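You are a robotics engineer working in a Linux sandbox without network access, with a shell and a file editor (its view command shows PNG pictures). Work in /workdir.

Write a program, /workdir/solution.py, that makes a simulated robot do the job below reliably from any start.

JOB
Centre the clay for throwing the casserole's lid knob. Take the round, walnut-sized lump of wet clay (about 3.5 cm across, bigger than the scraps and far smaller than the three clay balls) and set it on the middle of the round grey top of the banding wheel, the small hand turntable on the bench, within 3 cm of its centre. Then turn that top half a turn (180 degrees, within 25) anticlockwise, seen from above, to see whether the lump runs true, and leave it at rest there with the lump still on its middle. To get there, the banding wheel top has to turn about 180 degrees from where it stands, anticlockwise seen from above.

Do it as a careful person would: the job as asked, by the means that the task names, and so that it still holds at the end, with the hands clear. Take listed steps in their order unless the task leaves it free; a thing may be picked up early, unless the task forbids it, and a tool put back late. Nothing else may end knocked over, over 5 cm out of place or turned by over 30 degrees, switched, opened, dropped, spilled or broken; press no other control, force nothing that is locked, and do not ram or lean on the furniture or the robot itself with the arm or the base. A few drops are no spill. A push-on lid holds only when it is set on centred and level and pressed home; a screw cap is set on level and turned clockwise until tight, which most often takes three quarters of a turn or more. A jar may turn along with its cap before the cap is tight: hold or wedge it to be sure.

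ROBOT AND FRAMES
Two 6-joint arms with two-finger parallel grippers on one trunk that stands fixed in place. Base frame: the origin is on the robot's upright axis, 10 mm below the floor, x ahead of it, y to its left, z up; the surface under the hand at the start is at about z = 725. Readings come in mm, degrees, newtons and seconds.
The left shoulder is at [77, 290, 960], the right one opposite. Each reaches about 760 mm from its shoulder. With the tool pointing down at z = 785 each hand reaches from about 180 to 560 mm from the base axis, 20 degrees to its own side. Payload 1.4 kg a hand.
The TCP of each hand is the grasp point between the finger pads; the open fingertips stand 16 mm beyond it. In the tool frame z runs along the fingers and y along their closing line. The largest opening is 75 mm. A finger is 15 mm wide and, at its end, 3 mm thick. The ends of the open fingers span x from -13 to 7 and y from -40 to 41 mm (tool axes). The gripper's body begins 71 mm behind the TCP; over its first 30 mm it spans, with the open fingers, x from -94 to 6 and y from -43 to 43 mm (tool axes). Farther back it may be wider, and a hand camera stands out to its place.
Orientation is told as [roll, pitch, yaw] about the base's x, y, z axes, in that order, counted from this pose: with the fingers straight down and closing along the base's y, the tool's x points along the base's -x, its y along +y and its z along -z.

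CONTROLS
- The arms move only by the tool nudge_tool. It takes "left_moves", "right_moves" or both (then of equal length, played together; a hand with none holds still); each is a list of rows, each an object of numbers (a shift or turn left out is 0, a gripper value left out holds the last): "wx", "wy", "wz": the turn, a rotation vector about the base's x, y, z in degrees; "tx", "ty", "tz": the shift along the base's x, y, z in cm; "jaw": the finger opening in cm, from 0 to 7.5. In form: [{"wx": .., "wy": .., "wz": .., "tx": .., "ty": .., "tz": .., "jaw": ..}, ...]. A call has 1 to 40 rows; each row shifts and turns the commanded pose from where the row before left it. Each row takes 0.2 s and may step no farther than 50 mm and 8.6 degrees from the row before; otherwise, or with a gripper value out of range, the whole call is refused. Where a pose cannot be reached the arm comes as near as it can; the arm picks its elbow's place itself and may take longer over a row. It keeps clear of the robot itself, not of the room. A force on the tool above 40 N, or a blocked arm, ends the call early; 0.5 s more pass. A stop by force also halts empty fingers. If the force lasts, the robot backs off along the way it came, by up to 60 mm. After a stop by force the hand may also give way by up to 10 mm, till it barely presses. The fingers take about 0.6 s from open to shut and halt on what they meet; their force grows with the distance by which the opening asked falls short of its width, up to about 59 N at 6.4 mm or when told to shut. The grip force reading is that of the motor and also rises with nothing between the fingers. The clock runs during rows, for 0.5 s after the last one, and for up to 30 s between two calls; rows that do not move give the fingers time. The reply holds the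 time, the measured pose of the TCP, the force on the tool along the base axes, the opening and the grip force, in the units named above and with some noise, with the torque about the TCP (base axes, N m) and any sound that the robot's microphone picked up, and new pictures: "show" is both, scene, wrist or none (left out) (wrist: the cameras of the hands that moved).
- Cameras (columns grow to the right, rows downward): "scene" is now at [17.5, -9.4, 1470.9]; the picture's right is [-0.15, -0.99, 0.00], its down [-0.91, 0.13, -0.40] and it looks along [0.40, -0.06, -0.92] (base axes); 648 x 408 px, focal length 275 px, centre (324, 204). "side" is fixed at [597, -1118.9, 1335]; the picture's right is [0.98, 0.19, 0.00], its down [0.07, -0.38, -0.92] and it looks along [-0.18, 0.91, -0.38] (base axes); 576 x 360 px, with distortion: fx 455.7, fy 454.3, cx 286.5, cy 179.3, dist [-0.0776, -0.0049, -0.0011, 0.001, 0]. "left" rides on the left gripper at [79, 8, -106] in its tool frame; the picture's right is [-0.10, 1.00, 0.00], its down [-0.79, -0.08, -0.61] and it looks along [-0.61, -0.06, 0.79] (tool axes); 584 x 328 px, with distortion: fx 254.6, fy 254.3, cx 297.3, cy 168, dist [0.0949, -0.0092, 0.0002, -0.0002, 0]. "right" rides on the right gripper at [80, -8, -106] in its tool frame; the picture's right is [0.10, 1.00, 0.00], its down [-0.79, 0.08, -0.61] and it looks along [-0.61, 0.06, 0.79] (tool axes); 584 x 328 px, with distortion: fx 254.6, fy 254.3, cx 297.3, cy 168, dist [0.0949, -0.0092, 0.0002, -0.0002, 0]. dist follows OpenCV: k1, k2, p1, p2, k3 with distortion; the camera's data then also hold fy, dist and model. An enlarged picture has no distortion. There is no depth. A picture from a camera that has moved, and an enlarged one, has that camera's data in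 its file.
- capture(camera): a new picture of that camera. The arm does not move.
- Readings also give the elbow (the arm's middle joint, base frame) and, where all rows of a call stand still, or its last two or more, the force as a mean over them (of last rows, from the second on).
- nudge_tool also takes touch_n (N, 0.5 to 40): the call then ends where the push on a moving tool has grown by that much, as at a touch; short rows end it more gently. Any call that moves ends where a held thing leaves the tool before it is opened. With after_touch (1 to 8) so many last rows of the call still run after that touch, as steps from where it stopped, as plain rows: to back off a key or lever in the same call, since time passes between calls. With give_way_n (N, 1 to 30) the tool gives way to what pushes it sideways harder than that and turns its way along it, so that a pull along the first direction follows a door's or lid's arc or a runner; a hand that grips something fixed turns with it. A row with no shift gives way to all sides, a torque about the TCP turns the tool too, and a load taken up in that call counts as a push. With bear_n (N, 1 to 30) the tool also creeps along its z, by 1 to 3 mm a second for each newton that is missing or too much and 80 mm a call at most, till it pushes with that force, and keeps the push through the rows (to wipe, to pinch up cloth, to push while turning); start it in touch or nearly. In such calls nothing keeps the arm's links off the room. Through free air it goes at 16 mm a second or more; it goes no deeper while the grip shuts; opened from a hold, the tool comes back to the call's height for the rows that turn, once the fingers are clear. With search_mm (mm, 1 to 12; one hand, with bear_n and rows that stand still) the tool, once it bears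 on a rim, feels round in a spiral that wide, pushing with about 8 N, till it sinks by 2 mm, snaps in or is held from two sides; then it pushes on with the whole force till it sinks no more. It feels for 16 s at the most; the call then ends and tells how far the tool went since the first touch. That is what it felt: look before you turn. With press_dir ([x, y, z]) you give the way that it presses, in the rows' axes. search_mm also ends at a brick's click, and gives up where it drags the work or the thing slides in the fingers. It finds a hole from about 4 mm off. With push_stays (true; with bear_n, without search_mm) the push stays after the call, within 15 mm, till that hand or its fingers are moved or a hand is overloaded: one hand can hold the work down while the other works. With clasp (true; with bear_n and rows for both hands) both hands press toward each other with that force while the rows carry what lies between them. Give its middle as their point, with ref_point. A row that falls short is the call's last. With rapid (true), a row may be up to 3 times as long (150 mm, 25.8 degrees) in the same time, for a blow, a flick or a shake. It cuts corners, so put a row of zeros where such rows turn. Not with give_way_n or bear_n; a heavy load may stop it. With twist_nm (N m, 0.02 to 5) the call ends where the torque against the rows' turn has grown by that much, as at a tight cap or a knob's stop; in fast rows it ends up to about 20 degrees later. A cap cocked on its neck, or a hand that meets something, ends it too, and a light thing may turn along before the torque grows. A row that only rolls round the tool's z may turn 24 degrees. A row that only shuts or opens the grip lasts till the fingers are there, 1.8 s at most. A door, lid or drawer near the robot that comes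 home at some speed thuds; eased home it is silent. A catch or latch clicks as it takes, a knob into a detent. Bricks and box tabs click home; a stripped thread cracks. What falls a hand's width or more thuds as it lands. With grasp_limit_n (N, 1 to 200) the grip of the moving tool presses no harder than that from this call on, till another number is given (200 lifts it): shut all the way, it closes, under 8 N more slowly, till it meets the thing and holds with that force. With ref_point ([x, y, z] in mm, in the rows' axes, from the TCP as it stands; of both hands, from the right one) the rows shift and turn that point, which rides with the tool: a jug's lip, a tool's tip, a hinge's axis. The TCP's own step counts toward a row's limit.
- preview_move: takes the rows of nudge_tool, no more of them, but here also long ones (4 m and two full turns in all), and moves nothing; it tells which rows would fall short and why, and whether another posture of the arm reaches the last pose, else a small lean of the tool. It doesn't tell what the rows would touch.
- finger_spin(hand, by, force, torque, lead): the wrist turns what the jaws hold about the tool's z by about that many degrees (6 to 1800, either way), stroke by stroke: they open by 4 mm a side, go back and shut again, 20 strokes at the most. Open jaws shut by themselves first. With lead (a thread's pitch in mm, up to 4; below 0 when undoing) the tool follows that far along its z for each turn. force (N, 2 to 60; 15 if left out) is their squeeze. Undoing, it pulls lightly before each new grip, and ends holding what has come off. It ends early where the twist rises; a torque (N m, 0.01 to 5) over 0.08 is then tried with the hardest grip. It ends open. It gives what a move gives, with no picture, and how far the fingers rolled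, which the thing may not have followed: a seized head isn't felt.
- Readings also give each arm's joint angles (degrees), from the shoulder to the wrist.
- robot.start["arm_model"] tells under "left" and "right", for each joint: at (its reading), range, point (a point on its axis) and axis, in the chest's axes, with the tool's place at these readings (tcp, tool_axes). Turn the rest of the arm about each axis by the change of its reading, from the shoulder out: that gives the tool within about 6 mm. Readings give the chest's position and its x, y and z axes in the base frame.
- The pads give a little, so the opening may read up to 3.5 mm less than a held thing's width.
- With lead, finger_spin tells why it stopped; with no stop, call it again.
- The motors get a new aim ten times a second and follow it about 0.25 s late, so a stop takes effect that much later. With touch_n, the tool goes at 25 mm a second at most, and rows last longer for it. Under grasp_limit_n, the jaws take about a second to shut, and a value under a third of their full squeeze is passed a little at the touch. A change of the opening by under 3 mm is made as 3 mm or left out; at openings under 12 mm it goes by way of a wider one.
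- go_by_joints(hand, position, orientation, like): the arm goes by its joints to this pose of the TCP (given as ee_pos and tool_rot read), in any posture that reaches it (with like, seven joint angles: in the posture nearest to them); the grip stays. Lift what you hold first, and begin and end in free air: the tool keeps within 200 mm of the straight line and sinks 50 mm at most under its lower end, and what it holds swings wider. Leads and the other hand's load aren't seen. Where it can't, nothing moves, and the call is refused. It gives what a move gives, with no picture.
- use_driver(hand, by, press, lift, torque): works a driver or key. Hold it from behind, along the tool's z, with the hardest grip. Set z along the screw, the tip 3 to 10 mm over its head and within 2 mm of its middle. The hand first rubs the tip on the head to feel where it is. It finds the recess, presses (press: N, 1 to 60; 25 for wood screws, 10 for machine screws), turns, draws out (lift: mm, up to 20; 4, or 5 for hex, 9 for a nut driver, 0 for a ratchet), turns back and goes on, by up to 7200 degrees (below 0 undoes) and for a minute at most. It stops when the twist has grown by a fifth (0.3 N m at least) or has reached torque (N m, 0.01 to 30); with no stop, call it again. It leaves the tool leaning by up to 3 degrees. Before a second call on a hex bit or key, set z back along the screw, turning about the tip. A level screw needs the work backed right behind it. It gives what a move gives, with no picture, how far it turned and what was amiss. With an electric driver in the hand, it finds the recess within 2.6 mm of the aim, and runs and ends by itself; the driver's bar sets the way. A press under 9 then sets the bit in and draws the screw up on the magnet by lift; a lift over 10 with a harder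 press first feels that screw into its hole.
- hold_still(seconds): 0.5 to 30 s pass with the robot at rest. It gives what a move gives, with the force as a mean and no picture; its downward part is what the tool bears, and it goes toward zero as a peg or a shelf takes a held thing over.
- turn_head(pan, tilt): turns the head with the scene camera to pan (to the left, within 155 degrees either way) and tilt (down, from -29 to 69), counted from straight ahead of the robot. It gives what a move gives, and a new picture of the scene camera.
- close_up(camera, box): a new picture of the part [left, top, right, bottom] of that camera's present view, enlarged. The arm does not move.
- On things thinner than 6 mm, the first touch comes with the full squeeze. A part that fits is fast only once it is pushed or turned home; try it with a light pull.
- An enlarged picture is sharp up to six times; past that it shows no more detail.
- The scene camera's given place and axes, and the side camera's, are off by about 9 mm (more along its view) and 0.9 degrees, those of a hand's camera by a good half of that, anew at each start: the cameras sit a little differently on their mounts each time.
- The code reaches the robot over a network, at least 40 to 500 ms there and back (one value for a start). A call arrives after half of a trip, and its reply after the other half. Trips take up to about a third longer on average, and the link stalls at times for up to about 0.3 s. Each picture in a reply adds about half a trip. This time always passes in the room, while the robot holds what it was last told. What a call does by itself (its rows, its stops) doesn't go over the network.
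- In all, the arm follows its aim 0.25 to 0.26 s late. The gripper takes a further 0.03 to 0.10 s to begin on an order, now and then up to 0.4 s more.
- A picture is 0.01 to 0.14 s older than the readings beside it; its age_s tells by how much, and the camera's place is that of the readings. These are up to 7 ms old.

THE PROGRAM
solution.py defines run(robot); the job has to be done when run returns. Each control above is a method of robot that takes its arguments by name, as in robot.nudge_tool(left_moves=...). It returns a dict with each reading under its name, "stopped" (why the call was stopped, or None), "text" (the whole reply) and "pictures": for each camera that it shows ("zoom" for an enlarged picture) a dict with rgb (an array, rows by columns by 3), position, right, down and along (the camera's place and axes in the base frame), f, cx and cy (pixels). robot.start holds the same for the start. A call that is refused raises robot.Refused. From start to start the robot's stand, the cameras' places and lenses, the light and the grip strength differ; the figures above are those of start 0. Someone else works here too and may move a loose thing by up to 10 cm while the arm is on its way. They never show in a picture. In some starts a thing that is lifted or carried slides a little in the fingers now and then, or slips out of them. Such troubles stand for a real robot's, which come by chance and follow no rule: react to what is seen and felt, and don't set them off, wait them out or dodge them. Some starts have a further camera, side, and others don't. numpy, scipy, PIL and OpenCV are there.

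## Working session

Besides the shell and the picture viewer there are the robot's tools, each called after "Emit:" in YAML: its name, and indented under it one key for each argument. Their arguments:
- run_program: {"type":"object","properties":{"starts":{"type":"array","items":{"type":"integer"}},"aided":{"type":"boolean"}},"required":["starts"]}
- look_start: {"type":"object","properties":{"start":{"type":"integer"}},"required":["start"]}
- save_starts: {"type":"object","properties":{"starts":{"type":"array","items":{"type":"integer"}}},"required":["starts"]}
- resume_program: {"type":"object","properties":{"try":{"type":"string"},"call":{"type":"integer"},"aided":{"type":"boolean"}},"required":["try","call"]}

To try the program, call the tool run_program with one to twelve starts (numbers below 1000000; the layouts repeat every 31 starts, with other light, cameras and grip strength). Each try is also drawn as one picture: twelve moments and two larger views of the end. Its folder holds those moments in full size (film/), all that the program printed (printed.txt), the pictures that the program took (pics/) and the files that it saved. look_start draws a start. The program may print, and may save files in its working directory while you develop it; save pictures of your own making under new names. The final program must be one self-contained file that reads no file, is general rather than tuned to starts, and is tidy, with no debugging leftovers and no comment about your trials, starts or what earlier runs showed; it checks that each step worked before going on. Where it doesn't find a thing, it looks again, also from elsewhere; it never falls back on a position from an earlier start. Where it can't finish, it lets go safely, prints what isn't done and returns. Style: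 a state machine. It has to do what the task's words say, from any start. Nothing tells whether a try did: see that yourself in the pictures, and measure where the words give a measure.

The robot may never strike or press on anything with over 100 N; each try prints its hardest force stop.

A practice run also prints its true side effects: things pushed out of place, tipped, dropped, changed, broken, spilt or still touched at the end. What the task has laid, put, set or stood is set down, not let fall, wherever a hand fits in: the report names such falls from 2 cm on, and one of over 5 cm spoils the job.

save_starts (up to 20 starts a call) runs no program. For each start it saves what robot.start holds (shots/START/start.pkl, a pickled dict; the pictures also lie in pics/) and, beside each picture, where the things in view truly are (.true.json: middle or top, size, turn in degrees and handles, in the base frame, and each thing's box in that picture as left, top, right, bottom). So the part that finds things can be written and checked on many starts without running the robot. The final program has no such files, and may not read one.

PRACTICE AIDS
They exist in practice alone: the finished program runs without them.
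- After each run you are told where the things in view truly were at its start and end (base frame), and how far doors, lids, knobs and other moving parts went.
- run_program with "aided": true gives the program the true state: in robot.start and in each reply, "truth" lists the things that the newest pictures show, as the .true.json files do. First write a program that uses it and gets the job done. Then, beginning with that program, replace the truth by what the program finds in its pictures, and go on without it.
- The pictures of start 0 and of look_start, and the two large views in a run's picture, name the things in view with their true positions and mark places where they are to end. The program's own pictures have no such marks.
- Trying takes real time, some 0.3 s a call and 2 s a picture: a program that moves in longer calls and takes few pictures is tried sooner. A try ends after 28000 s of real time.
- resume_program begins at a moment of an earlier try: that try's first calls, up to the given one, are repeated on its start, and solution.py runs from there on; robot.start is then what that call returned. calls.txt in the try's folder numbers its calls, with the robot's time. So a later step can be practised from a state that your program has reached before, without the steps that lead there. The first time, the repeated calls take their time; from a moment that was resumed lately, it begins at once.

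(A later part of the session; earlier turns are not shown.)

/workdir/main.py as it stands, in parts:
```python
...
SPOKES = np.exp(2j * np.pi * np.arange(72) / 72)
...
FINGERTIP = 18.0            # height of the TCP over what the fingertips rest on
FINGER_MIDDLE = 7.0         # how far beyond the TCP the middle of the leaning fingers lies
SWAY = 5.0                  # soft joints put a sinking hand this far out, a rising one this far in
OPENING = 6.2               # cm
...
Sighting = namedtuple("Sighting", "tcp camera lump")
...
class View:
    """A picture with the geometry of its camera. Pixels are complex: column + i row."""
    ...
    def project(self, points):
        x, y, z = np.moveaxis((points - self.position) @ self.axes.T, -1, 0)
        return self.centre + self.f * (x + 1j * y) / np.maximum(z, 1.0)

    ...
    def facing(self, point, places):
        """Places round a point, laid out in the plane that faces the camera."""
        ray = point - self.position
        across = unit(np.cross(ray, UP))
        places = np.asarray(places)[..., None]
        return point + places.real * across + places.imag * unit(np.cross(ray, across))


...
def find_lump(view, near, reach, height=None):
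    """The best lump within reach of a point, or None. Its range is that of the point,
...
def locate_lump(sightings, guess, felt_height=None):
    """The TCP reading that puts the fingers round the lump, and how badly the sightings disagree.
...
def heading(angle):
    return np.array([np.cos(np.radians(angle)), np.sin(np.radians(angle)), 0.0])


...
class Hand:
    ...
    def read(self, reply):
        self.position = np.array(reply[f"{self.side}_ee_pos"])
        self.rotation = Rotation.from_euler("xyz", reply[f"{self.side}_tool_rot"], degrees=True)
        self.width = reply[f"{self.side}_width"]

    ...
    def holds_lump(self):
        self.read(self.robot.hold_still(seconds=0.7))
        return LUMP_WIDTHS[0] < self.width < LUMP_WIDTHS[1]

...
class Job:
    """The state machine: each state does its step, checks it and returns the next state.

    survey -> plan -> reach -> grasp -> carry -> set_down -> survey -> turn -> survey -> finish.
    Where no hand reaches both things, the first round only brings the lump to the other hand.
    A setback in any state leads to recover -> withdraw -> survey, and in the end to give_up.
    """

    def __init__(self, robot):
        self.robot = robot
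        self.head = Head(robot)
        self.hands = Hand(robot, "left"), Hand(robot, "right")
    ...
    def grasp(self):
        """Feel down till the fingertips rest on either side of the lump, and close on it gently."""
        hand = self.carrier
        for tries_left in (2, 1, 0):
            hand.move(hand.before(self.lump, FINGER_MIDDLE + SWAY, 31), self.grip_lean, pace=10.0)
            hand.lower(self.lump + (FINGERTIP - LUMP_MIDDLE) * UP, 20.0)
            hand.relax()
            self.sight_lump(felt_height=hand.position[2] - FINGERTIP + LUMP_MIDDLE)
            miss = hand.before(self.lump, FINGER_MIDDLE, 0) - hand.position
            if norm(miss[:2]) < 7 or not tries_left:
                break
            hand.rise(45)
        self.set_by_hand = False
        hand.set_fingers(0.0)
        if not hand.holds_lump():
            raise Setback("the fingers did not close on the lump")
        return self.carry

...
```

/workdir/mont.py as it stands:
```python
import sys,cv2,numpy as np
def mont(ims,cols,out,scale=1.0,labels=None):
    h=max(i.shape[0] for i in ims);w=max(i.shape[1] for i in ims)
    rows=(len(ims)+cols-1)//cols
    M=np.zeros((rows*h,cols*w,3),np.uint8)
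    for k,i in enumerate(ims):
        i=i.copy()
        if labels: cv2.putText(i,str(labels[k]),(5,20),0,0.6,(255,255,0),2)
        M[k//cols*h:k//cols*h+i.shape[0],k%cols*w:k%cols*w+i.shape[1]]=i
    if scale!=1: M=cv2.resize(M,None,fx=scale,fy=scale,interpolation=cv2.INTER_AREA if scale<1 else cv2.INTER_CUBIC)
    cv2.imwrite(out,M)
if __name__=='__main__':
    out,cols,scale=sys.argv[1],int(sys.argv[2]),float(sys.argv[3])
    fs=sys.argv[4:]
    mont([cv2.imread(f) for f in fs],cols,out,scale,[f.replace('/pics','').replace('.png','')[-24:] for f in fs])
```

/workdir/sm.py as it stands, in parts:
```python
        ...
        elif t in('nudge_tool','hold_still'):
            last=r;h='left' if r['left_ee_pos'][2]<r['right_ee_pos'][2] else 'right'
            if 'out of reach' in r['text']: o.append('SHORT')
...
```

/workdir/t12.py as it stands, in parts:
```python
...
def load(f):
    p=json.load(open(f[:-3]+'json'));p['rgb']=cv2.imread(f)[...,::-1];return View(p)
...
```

View /workdir/runs/025_start6338/film.png

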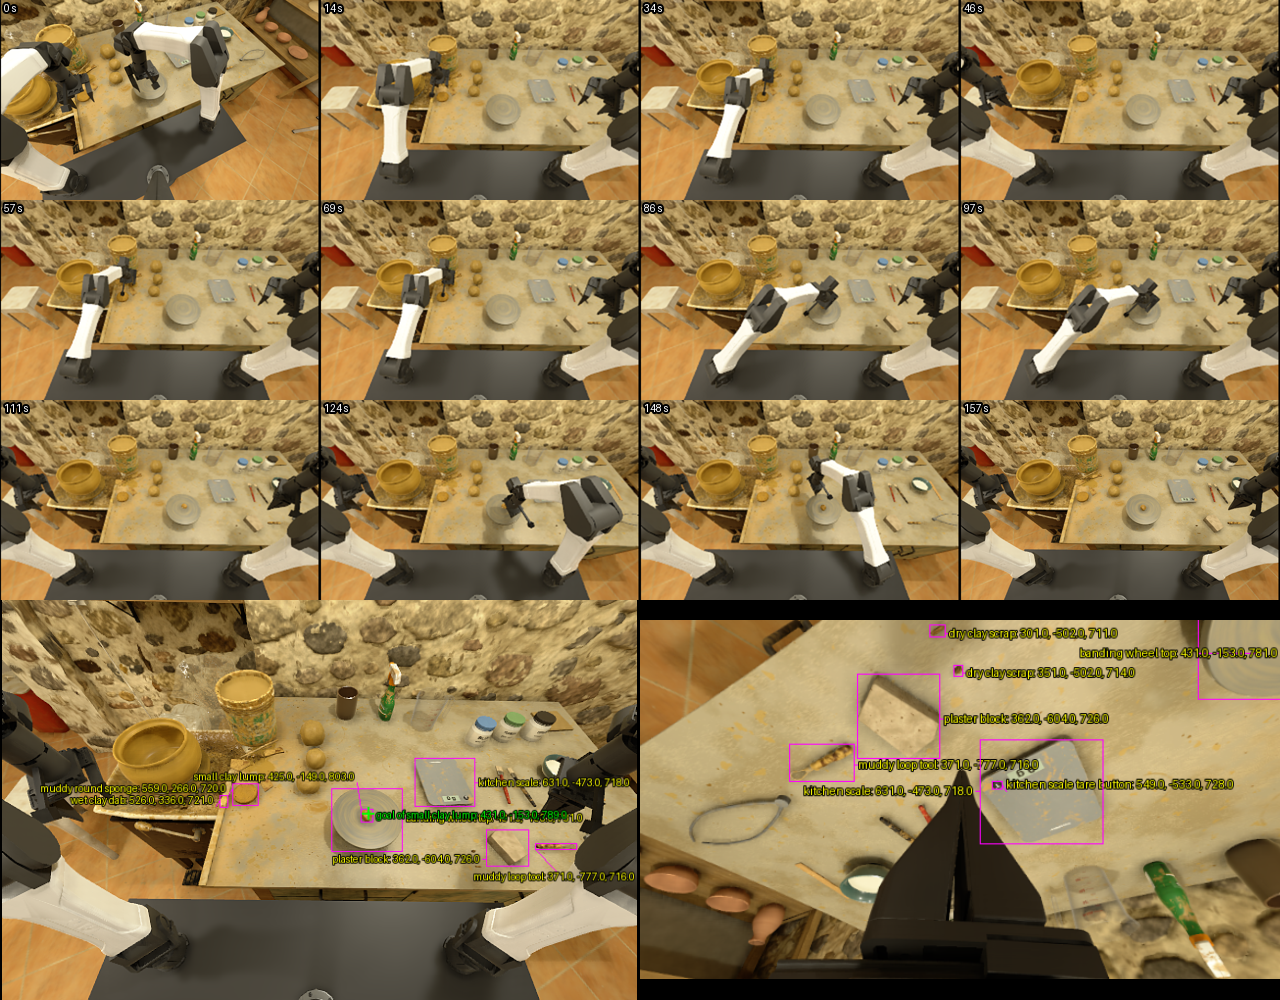

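```bash
cd /workdir && P=runs/025_start6338/pics && python mont.py v/a.png 2 1.0 $P/014_zoom.png $P/057_zoom.png $P/016_zoom.png $P/059_zoom.png $P/018_zoom.png $P/061_zoom.png $P/036_zoom.png $P/076_zoom.png; for n in 014 016 018 036 057 059 061 076; do python -c "
import json;d=json.load(open('$P/${n}_zoom.json'));print('$n',d)"; done | cut -c1-400; ls runs/025_start6338/film
```

```text
014 {'position': [458.3, 262.9, 883.5], 'right': [0.1927, 0.9806, 0.0344], 'down': [0.4165, -0.1136, 0.902], 'along': [0.8885, -0.1595, -0.4303], 'f': 710.8, 'cx': 287.2, 'cy': 310.4, 'age_s': 0.045}
016 {'position': [542.6, 242.4, 852.8], 'right': [0.2161, 0.9752, 0.0465], 'down': [0.3081, -0.1132, 0.9446], 'along': [0.9265, -0.1897, -0.325], 'f': 723.5, 'cx': 304.8, 'cy': 422.3, 'age_s': 0.031}
018 {'position': [564.2, 240.4, 811.4], 'right': [0.209, 0.9764, 0.0557], 'down': [0.2098, -0.1003, 0.9726], 'along': [0.9551, -0.1915, -0.2259], 'f': 591.9, 'cx': 297.9, 'cy': 339.8, 'age_s': 0.015}
036 {'position': [567.0, 239.9, 764.4], 'right': [0.2082, 0.9765, 0.0554], 'down': [0.1471, -0.0874, 0.9853], 'along': [0.9669, -0.1971, -0.1619], 'f': 522.6, 'cx': 282.0, 'cy': 204.6, 'age_s': 0.018}
057 {'position': [448.3, 258.1, 887.6], 'right': [0.1962, 0.9797, 0.0428], 'down': [0.4018, -0.12, 0.9079], 'along': [0.8945, -0.1609, -0.4171], 'f': 724.6, 'cx': 281.7, 'cy': 327.2, 'age_s': 0.021}
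059 {'position': [539.8, 241.5, 854.5], 'right': [0.2146, 0.9752, 0.0554], 'down': [0.2984, -0.1196, 0.947], 'along': [0.93, -0.1867, -0.3166], 'f': 741.6, 'cx': 314.9, 'cy': 442.6, 'age_s': 0.014}
061 {'position': [556.5, 240.0, 815.1], 'right': [0.2102, 0.9757, 0.0613], 'down': [0.2327, -0.1108, 0.9662], 'along': [0.9496, -0.1888, -0.2503], 'f': 605.4, 'cx': 307.1, 'cy': 344.0, 'age_s': 0.031}
076 {'position': [548.2, 239.9, 775.5], 'right': [0.2045, 0.9768, 0.0634], 'down': [0.2033, -0.1057, 0.9734], 'along': [0.9575, -0.1862, -0.2202], 'f': 542.0, 'cx': 291.4, 'cy': 195.8, 'age_s': 0.03}
00_0s.png
01_14s.png
02_34s.png
03_46s.png
04_57s.png
05_69s.png
06_86s.png
07_97s.png
08_111s.png
09_124s.png
10_148s.png
11_157s.png
```

View /workdir/v/a.png

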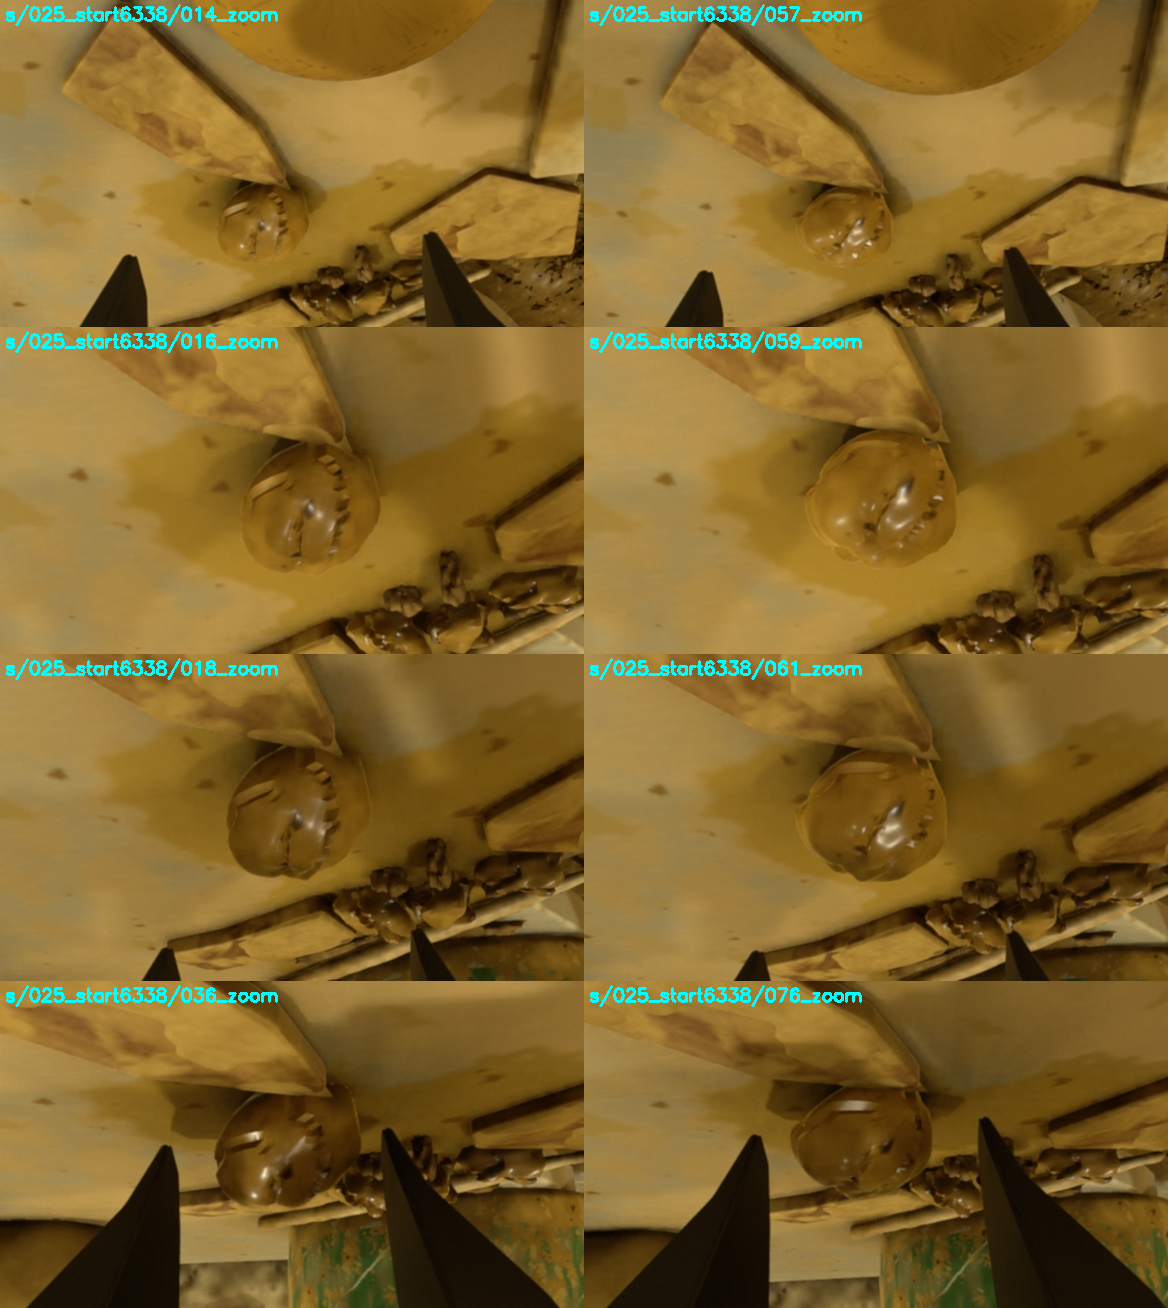

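```bash
cd /workdir && cat > solution.py <<'EOF'
def show(tag,r):
    t={x['name']:x for x in r.get('truth',[])}
    print(tag,r['left_ee_pos'],r['left_tool_rot'],'w',r['left_width'],'g',r['left_grip_force'],t.get('small clay lump'))
def run(robot):
    show('start',robot.start)
    r=robot.capture(camera='side');show('side',r)
    robot.close_up(camera='side',box=[340,130,460,205])
    for j in (5,4,3.5,3,2.5,2):
        r=robot.nudge_tool(left_moves=[{'jaw':j}],grasp_limit_n=5.5,show='wrist');show(j,r)
EOF
```

```text
(no output)
```

Emit:
resume_program:
  try: "025_start6338"
  call: 33
  aided: true

```text
start 6338: the program crashed; ended at 30 s after 1 calls; force stops 0; side effects: none; picture: runs/026_start6338/film.png
truly, at the start (base frame, mm): small clay lump middle [675.0, 222.0, 722.0]; banding wheel top [431.0, -153.0, 789.0], turned 170.0 degrees; banding wheel top middle [431.0, -153.0, 781.0], turned to -0.0 degrees (shut 0.0, open 360.0); banding wheel middle [431.0, -153.0, 734.0], turned 170.0 degrees; muddy round sponge middle [559.0, 266.0, 720.0]; wet clay dab middle [526.0, 336.0, 721.0]; middle-sized clay ball middle [604.0, 38.0, 740.0]; pointed wooden rib middle [620.0, 202.0, 712.0], turned -90.0 degrees; top bench drawer middle [437.0, -86.0, 568.0], slid to 0.0 (shut 0.0, open 360.0); square wooden rib middle [702.0, 312.0, 711.0], turned -90.0 degrees; dry clay scrap middle [725.0, 259.0, 715.0], turned 9.0 degrees
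truly, at the end (base frame, mm): small clay lump middle [675.0, 222.0, 722.0]; banding wheel top [431.0, -153.0, 789.0], turned 170.0 degrees; banding wheel top middle [431.0, -153.0, 781.0], turned to -0.0 degrees (shut 0.0, open 360.0); dry clay scrap middle [736.0, 243.0, 713.0], turned -66.0 degrees; dry clay scrap middle [725.0, 259.0, 715.0], turned 9.0 degrees; wet clay scrap middle [753.0, 238.0, 716.0]; pointed wooden rib middle [620.0, 202.0, 712.0], turned -90.0 degrees; wet clay scrap middle [749.0, 263.0, 718.0]; wet clay scrap middle [737.0, 290.0, 713.0]; dry clay scrap middle [750.0, 282.0, 713.0], turned -99.0 degrees; long wooden rib middle [774.0, 186.0, 713.0], turned -90.0 degrees; square wooden rib middle [702.0, 312.0, 711.0], turned -90.0 degrees; dry clay scrap middle [802.0, 216.0, 711.0], turned -60.0 degrees; wooden modelling stick middle [796.0, 246.0, 713.0], turned -53.0 degrees; dry clay scrap middle [793.0, 289.0, 711.0], turned -100.0 degrees; muddy round sponge middle [559.0, 266.0, 720.0]
truly, parts that move: banding wheel top turns from 0 (shut) to 360 (open) degrees: -0 at the start, -0 to -0 on the way, -0 at the end; top bench drawer slides from 0 (shut) to 360 (open) mm: 0 at the start, 0 to 0 on the way, 0 at the end; kitchen scale tare button slides from 0 (shut) to 2 (open) mm: -0 at the start, -0 to -0 on the way, -0 at the end
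start [694.4, 214.4, 740.6] [-0.9, -43.0, -7.2] w 62.0 g 0.0 {'name': 'small clay lump', 'centre': [675.0, 222.0, 722.0], 'corners': [[690.0, 211.0, 719.0], [677.0, 240.0, 724.0], [662.0, 232.0, 718.0], [674.0, 205.0, 723.0]], 'top_z': 736.0}
Traceback (most recent call last):
  File "solution.py", line 6, in run
    r=robot.capture(camera='side');show('side',r)
                                   ~~~~^^^^^^^^^^
  File "solution.py", line 3, in show
    print(tag,r['left_ee_pos'],r['left_tool_rot'],'w',r['left_width'],'g',r['left_grip_force'],t.get('small clay lump'))
              ~^^^^^^^^^^^^^^^
KeyError: 'left_ee_pos'
```

```bash
cd /workdir && cat main.py dbg.py > solution.py; cat ov.py
```

```text
from main import *
import json,glob,pickle,sys
from mont import mont
np.set_printoptions(precision=0,suppress=True)
ims=[]
for a in sys.argv[2:]:
    d='runs/'+a;log=pickle.load(open(d+'/log.pkl','rb'));zs=sorted(glob.glob(d+'/pics/*_zoom.png'));k=-1;st='';n=0
    for t,r in log:
        if t in('survey','reach','grasp','carry'): st=t
        if t=='close_up': k+=1
        if t=='find_lump' and st!='survey' and n<int(sys.argv[1]):
            n+=1;f=zs[k];p=json.load(open(f[:-3]+'json'));im=cv2.imread(f);p['rgb']=im[...,::-1];v=View(p)
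            if r:
                for q in v.project(v.facing(r[1],r[2]*SPOKES)): cv2.circle(im,(int(q.real),int(q.imag)),1,(255,0,0),-1)
            print(f[-12:],p['f'],p['cx'],p['cy'],v.position,r and (round(r[0],2),r[1],round(r[2],1),norm(r[1]-v.position).round()))
            ims.append(im)
mont(ims,3,'v/a.png',0.7)
```

Emit:
run_program:
  starts: [6338]
  aided: true

```text
start 6338: the program ran to its end; ended at 137 s after 121 calls; force stops 0; side effects: none; picture: runs/027_start6338/film.png
truly, at the start (base frame, mm): small clay lump middle [675.0, 222.0, 722.0]; banding wheel top [431.0, -153.0, 789.0], turned 170.0 degrees; banding wheel top middle [431.0, -153.0, 781.0], turned to -0.0 degrees (shut 0.0, open 360.0); banding wheel middle [431.0, -153.0, 734.0], turned 170.0 degrees; muddy round sponge middle [559.0, 266.0, 720.0]; wet clay dab middle [526.0, 336.0, 721.0]; middle-sized clay ball middle [604.0, 38.0, 740.0]; pointed wooden rib middle [620.0, 202.0, 712.0], turned -90.0 degrees; top bench drawer middle [437.0, -86.0, 568.0], slid to 0.0 (shut 0.0, open 360.0); square wooden rib middle [702.0, 312.0, 711.0], turned -90.0 degrees; dry clay scrap middle [725.0, 259.0, 715.0], turned 9.0 degrees
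truly, at the end (base frame, mm): small clay lump middle [432.0, -153.0, 803.0]; banding wheel top [431.0, -153.0, 789.0], turned -10.0 degrees; banding wheel top middle [431.0, -153.0, 781.0], turned to 179.6 degrees (shut 0.0, open 360.0); dry clay scrap middle [301.0, -502.0, 711.0], turned -90.0 degrees; dry clay scrap middle [351.0, -502.0, 714.0], turned -90.0 degrees; plaster block middle [362.0, -604.0, 726.0], turned -90.0 degrees; kitchen scale tare button middle [549.0, -533.0, 728.0], slid to -0.0 (shut 0.0, open 2.0); wet clay dab middle [526.0, 336.0, 721.0]; muddy loop tool middle [371.0, -777.0, 716.0], turned -90.0 degrees; muddy round sponge middle [559.0, 266.0, 720.0]; kitchen scale middle [631.0, -473.0, 718.0], turned -86.0 degrees
truly, parts that move: banding wheel top turns from 0 (shut) to 360 (open) degrees: -0 at the start, -0 to 179.6 on the way, 179.6 at the end; top bench drawer slides from 0 (shut) to 360 (open) mm: 0 at the start, 0 to 0 on the way, 0 at the end; kitchen scale tare button slides from 0 (shut) to 2 (open) mm: -0 at the start, -0 to -0 on the way, -0 at the end; middle bench drawer slides from 0 (shut) to 360 (open) mm: 0 at the start, 0 to 0 on the way, 0 at the end
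The lump is 1 mm off the middle, the top at 179 degrees.
Done.
```

```bash
cd /workdir && cp main.py solution.py && python sm.py 027 && sed -n '/== reach/,/== carry/p' runs/027_start6338/dbg.txt | cut -c1-170 && cat > t17.py <<'EOF'
from main import *
import json,glob,pickle,sys
from mont import mont
np.set_printoptions(precision=1,suppress=True)
d='runs/025_start6338/pics/'
def V(n):
    p=json.load(open(d+n+'_zoom.json'));im=cv2.imread(d+n+'_zoom.png');p['rgb']=im[...,::-1];return View(p),im
v,_=V('036');off=v.axes@(np.array([694.4,214.4,740.6])-v.position)
ims=[]
for ns in (('014','016','018','036'),('057','059','061','076')):
    g=L=np.array([675.,222,722]);S=[]
    for n in ns:
        v,im=V(n);tcp=v.position+off@v.axes
        l=find_lump(v,L,36 if S else 85);S.append(Sighting(tcp,v.position,l))
        L,c=locate_lump(S,g,tcp[2]-4 if n==ns[-1] else None)
        print(n,'tcp',tcp,'score %.2f r %.1f range %.0f'%(l.score,l.radius,norm(l.centre-v.position)),L,c)
        for q in v.project(v.facing(l[1],l[2]*SPOKES)): cv2.circle(im,(int(q.real),int(q.imag)),1,(255,0,0),-1)
        ims.append(im)
mont(ims,4,'v/a.png',0.6)
EOF
python t17.py
```

```text
start6338 |SURV W0.63 L1.80 |REAC L1.76 L1.97 L2.06 |GRAS lrest(-10,-1,3)ln42 L1.58 miss(-0,-2,-6)c2 lrest(-9,-0,-3)ln42 L1.65 miss(10,-1,-5)c3 w32 |CARR W0.39 |SET_ lrest(4,1,15)ln43 |SURV W0.62 0° L2.41 |TURN W0.54 80° 138° 165° 173° 179° rrest(174,17,-0)ln14 |SURV W0.63 179° L2.46 |FINI
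== reach
   13.4 l 12 pos [573.5 242.1 823.9] err [-2.3  1.6  2.4] lean 26.8 w 62.0 Fz 0.1 [675.0, 222.0, 722.0] -0.0  
   find_lump near [675.2 229.  716.5] -> ('1.76', array([687.7, 213.5, 734.9]), 16.5)
   locate_lump [694.  212.7 728.2] 0.38
   14.9 l 3 pos [666.2 219.1 807. ] err [1.9 2.3 4.8] lean 34.3 w 62.0 Fz 0.0 [675.0, 222.0, 722.0] -0.0  
   find_lump near [694.  212.7 728.2] -> ('1.97', array([698.6, 214. , 732.2]), 17.2)
   locate_lump [699.2 214.2 731.9] 0.71
   16.4 l 2 pos [687.6 216.6 778.8] err [0.3 0.8 6.9] lean 38.9 w 62.0 Fz 2.1 [675.0, 222.0, 722.0] -0.0  
   find_lump near [699.2 214.2 731.9] -> ('2.06', array([699.1, 216.1, 731.1]), 17.0)
   locate_lump [701.  216.1 730.5] 0.88
== grasp
   17.7 l 2 pos [683.9 218.6 751.6] err [-5.2  1.  -9.9] lean 40.2 w 62.0 Fz -0.6 [675.0, 222.0, 722.0] -0.0  
== lower [701.  216.1 734.5] 20.0
   18.5 l 1 pos [685.4 216.8 751.8] err [-3.7 -0.8 -6.7] lean 40.5 w 62.0 Fz 1.0 [675.0, 222.0, 722.0] -0.0  
   19.3 l 1 pos [686.3 218.  752. ] err [-2.8  0.4 -3.5] lean 40.8 w 62.0 Fz 1.5 [675.0, 222.0, 722.0] -0.0  
   20.1 l 1 pos [687.4 217.  753.1] err [-1.7 -0.6  0.6] lean 41.1 w 62.0 Fz -0.9 [675.0, 222.0, 722.0] -0.0  
   20.9 l 1 pos [689.4 217.  753.8] err [ 0.3 -0.6  4.3] lean 41.7 w 62.0 Fz 2.4 [675.0, 222.0, 722.0] -0.0  
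   21.8 l 1 pos [689.7 216.4 752.4] err [ 0.6 -1.2  5.9] lean 41.7 w 62.0 Fz 1.4 [675.0, 222.0, 722.0] -0.0  
   22.6 l 1 pos [688.8 216.7 747.5] err [-0.3 -0.9  4. ] lean 41.5 w 62.0 Fz 1.2 [675.0, 222.0, 722.0] -0.0  
   23.4 l 1 pos [688.6 216.8 745.6] err [-0.5 -0.8  5.1] lean 41.5 w 62.0 Fz 1.9 [675.0, 222.0, 722.0] -0.0  
   24.2 l 1 pos [691.1 216.7 745.6] err [ 2.  -0.9  8.1] lean 42.1 w 62.0 Fz 2.4 [675.0, 222.0, 722.0] -0.0  
   25.0 l 1 pos [691.  216.2 743.3] err [ 1.9 -1.4  8.8] lean 42.1 w 62.0 Fz 3.0 [675.0, 222.0, 722.0] -0.0  
   25.8 l 1 pos [689.6 216.4 738.1] err [ 0.5 -1.2  6.6] lean 41.8 w 62.0 Fz 2.6 [675.0, 222.0, 722.0] -0.0  
   26.6 l 1 pos [691.  216.5 738.9] err [ 1.9 -1.1 10.4] lean 42.2 w 62.0 Fz 1.5 [675.0, 222.0, 722.0] -0.0  
   27.4 l 1 pos [690.8 216.1 738. ] err [ 1.7 -1.5 12.5] lean 42.1 w 62.0 Fz 3.1 [675.0, 222.0, 722.0] -0.0  
   28.2 l 1 pos [691.1 216.2 737.4] err [ 2.  -1.4 14.9] lean 42.1 w 62.0 Fz 5.9 [675.0, 222.0, 722.0] -0.0  
== relax
   29.4 l 3 pos [692.1 216.1 740.7] err [ 1.  -0.1  3.3] lean 42.1 w 62.0 Fz 2.2 [675.0, 222.0, 722.0] -0.0  
   find_lump near [701.  216.1 730.5] -> ('1.58', array([701.8, 211.7, 732.3]), 16.8)
   locate_lump [691.7 214.2 735.1] 2.24
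   30.7 l 2 pos [705.4 214.9 749.5] err [1.9 0.3 7.1] lean 43.3 w 62.0 Fz 2.7 [675.0, 222.0, 722.0] -0.0  
   32.3 l 5 pos [699.8 215.6 768.3] err [ -3.7   1.  -14.1] lean 41.5 w 62.0 Fz -1.1 [675.0, 222.0, 722.0] -0.0  
   33.5 l 3 pos [677.3 216.  755.4] err [ -2.5   0.2 -10.7] lean 40.4 w 62.0 Fz -2.0 [675.0, 222.0, 722.0] -0.0  
== lower [691.7 214.2 739.1] 20.0
   34.3 l 1 pos [678.4 216.1 755.2] err [-1.4  0.3 -7.9] lean 40.7 w 62.0 Fz -0.8 [675.0, 222.0, 722.0] -0.0  
   35.2 l 1 pos [677.6 215.3 753.1] err [-2.2 -0.5 -7. ] lean 40.7 w 62.0 Fz -3.6 [675.0, 222.0, 722.0] -0.0  
   36.0 l 1 pos [678.4 216.1 753.2] err [-1.4  0.3 -3.9] lean 40.9 w 62.0 Fz -1.3 [675.0, 222.0, 722.0] -0.0  
   36.9 l 1 pos [678.9 216.  752.5] err [-0.9  0.2 -1.6] lean 41.2 w 62.0 Fz 0.1 [675.0, 222.0, 722.0] -0.0  
   37.6 l 1 pos [680.8 215.8 753.4] err [1.  0.  2.3] lean 41.6 w 62.0 Fz 0.7 [675.0, 222.0, 722.0] -0.0  
   38.5 l 1 pos [681.2 215.8 753.4] err [1.4 0.  5.3] lean 41.8 w 62.0 Fz 1.2 [675.0, 222.0, 722.0] -0.0  
   39.3 l 1 pos [682.5 215.7 753.4] err [ 2.7 -0.1  8.3] lean 42.1 w 62.0 Fz 0.3 [675.0, 222.0, 722.0] -0.0  
   40.1 l 1 pos [681.7 215.4 749.3] err [ 1.9 -0.4  7.2] lean 42.0 w 62.0 Fz 1.6 [675.0, 222.0, 722.0] -0.0  
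   40.9 l 1 pos [682.5 215.6 747.8] err [ 2.7 -0.2  8.7] lean 42.2 w 62.0 Fz 2.3 [675.0, 222.0, 722.0] -0.0  
   41.7 l 1 pos [682.6 215.  745.5] err [ 2.8 -0.8  9.4] lean 42.2 w 62.0 Fz 3.9 [675.0, 222.0, 722.0] -0.0  
   42.5 l 1 pos [680.9 215.7 739.4] err [ 1.1 -0.1  6.3] lean 41.8 w 62.0 Fz 1.2 [675.0, 222.0, 722.0] -0.0  
   43.3 l 1 pos [682.3 215.4 739.2] err [ 2.5 -0.4  9.1] lean 42.2 w 62.0 Fz 0.7 [675.0, 222.0, 722.0] -0.0  
   44.1 l 1 pos [682.3 214.9 736.8] err [ 2.5 -0.9  9.7] lean 42.3 w 62.0 Fz 4.6 [675.0, 222.0, 722.0] -0.0  
   44.9 l 1 pos [682.4 215.1 736.8] err [ 2.6 -0.7 12.7] lean 42.3 w 62.0 Fz 2.3 [675.0, 222.0, 722.0] -0.0  
   45.7 l 1 pos [682.3 215.1 736.4] err [ 2.5 -0.7 15.3] lean 42.3 w 62.0 Fz 4.7 [675.0, 222.0, 722.0] -0.0  
   46.5 l 1 pos [682.3 215.4 736.1] err [ 2.5 -0.4 18. ] lean 42.3 w 62.0 Fz 6.5 [675.0, 222.0, 722.0] -0.0  
== relax
   47.9 l 4 pos [683.2 215.3 739.3] err [ 0.9 -0.1  3.2] lean 42.3 w 62.0 Fz -0.7 [675.0, 222.0, 722.0] -0.0  
   find_lump near [691.7 214.2 735.1] -> ('1.65', array([691.2, 213. , 733.7]), 15.2)
   locate_lump [692.8 213.4 734.2] 2.79
   51.1 l 1 pos [682.9 215.3 738.7] err [ 0.6 -0.1  2.6] lean 42.2 w 32.5 Fz 2.6 [675.0, 219.0, 722.0] -0.0  
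== carry
014 tcp [574.7 242.4 824.4] score 1.75 r 16.5 range 275 [691.6 212.5 730.1] 0.20855074598979573
016 tcp [664.3 217.9 807.6] score 1.93 r 16.8 range 195 [699.9 214.5 732.3] 0.681982993912837
018 tcp [689.9 215.7 779.2] score 2.08 r 16.9 range 159 [702.7 215.9 731.2] 0.8634596386509459
036 tcp [694.4 214.4 740.6] score 1.43 r 15.9 range 144 [695.9 212.2 735.1] 2.1082912994177576
057 tcp [565.5 237.4 830.3] score 1.85 r 16.4 range 285 [691.  209.8 727.2] 0.17024402257609084
059 tcp [661.9 217.4 810.4] score 2.16 r 17.2 range 201 [693.3 212.  729.7] 0.3147282714793589
061 tcp [681.4 215.6 779.7] score 2.19 r 18.0 range 164 [688.  213.8 734.4] 0.799741592402128
076 tcp [674.2 215.9 744. ] score 1.74 r 15.8 range 148 [684.2 211.3 735.5] 2.5155189288926154
```

```bash
cd /workdir && cat > t18.py <<'EOF'
import pickle,glob,numpy as np
from main import *
import main
rows=[]
for d in sorted(glob.glob('runs/0[12]*_start*')):
    if int(d[5:8])<17: continue
    try: log=pickle.load(open(d+'/log.pkl','rb'))
    except Exception: continue
    st='';last=None;est=None;tr=None;pre=None
    for t,r in log:
        if t in('survey','reach','grasp','carry','set_down','turn','finish','recover'): st=t
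        elif t=='locate_lump':
            est=r[0]
            if st=='reach': pre=est
            at=last;tr0=tr
        elif isinstance(r,dict):
            T={x['name']:x for x in r.get('truth',[])}
            if 'small clay lump' in T: tr=np.array(T['small clay lump']['centre'])
            if 'left_ee_pos' in r: last=r
            if t=='hold_still' and st=='grasp':
                h='left' if r['left_ee_pos'][2]<r['right_ee_pos'][2] else 'right'
                p=np.array(at[h+'_ee_pos']);u=heading(at[h+'_tool_rot'][2])
                rows.append((-at[h+'_tool_rot'][1],d[5:].replace('start',''),h[0],(pre-p)@u,(est-p)@u,(tr0-p)@u if tr0 is not None else np.nan,(tr-tr0)@u if tr0 is not None else np.nan,r[h+'_width']))
print('lean run hand pre est true moved width')
for r in sorted(rows): print('%.0f %s %s %.0f %.0f %.0f %.0f %.0f'%r)
EOF
python t18.py
```

```text
lean run hand pre est true moved width
22 019_4 l 3 12 6 -0 33
22 018_182 r 10 8 -10 -0 34
22 019_1 l 10 7 15 2 33
22 019_17 r 11 10 7 -0 32
23 023_1012 l -1 7 -4 0 34
23 019_4 l 3 7 3 0 33
23 020_1012 l 3 9 nan nan 34
23 019_1 l 10 10 18 0 33
23 019_2 r 2 5 10 -0 33
23 019_19 r 4 9 10 1 30
23 019_19 r 6 1 -3 0 30
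23 018_461 l 9 2 14 -0 32
23 018_182 l 2 0 -13 0 27
24 018_306 l 11 3 8 -0 28
24 018_120 r 12 5 -3 -0 33
24 020_1002 l 7 10 nan nan 33
24 018_120 l 1 -5 14 1 29
24 024_27 l 7 5 5 -1 30
25 019_0 r -2 6 11 -0 30
27 019_17 l 6 3 6 1 33
28 020_1005 l 6 4 nan nan 33
29 020_1008 l 8 10 nan nan 33
30 019_2 l 6 11 5 -1 33
32 020_1001 l 4 1 nan nan 33
32 020_1007 l -7 8 nan nan 32
33 019_19 l 11 6 17 0 33
33 020_1014 l 3 1 nan nan 33
34 019_0 l 3 7 2 -1 33
34 024_0 l 5 12 2 -1 33
35 018_306 r 1 11 -3 1 31
36 024_5 l 8 7 -3 0 34
36 018_461 r 4 10 0 -1 35
36 024_27 r 16 6 1 0 35
36 020_1010 l 8 9 nan nan 33
37 020_1006 l 7 10 nan nan 33
41 019_3 l 6 8 2 -0 33
42 027_6338 l 18 10 -9 0 32
42 020_1003 l 5 5 nan nan 33
43 023_2045 l 14 13 7 -0 33
43 023_2023 l 7 5 9 -0 33
44 020_1013 l 4 3 nan nan 32
45 023_1000 l 7 5 8 1 33
46 023_2036 l 4 2 -10 0 30
46 023_2054 l 6 3 -1 0 33
```

```bash
cd /workdir && cp main.py main_v2.py && python - <<'EOF'
s=open('main.py').read()
s=s.replace("FINGER_MIDDLE = 7.0         # how far beyond the TCP the middle of the leaning fingers lies\n",
"FINGER_MIDDLE = 8.5         # how far beyond the TCP the middle of the leaning fingers lies\nMOST_MISS = 5.5             # how far from the lump's middle the fingers may close\n")
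s=s.replace("if norm(miss[:2]) < 7 or not tries_left:","if norm(miss[:2]) < MOST_MISS or not tries_left:")
open('main.py','w').write(s)
EOF
diff main_v2.py main.py; cp main.py solution.py; python -c "
for s in (11017,11036,12094,13028,14023,15017,16012,17006,18030,19023,20016,21045): print(s,s%31,end='; ')"
```

```text
48c48,49
< FINGER_MIDDLE = 7.0         # how far beyond the TCP the middle of the leaning fingers lies
---
> FINGER_MIDDLE = 8.5         # how far beyond the TCP the middle of the leaning fingers lies
> MOST_MISS = 5.5             # how far from the lump's middle the fingers may close
752c753
<             if norm(miss[:2]) < 7 or not tries_left:
---
>             if norm(miss[:2]) < MOST_MISS or not tries_left:
11017 12; 11036 0; 12094 4; 13028 8; 14023 11; 15017 13; 16012 16; 17006 18; 18030 19; 19023 20; 20016 21; 21045 27; 
```

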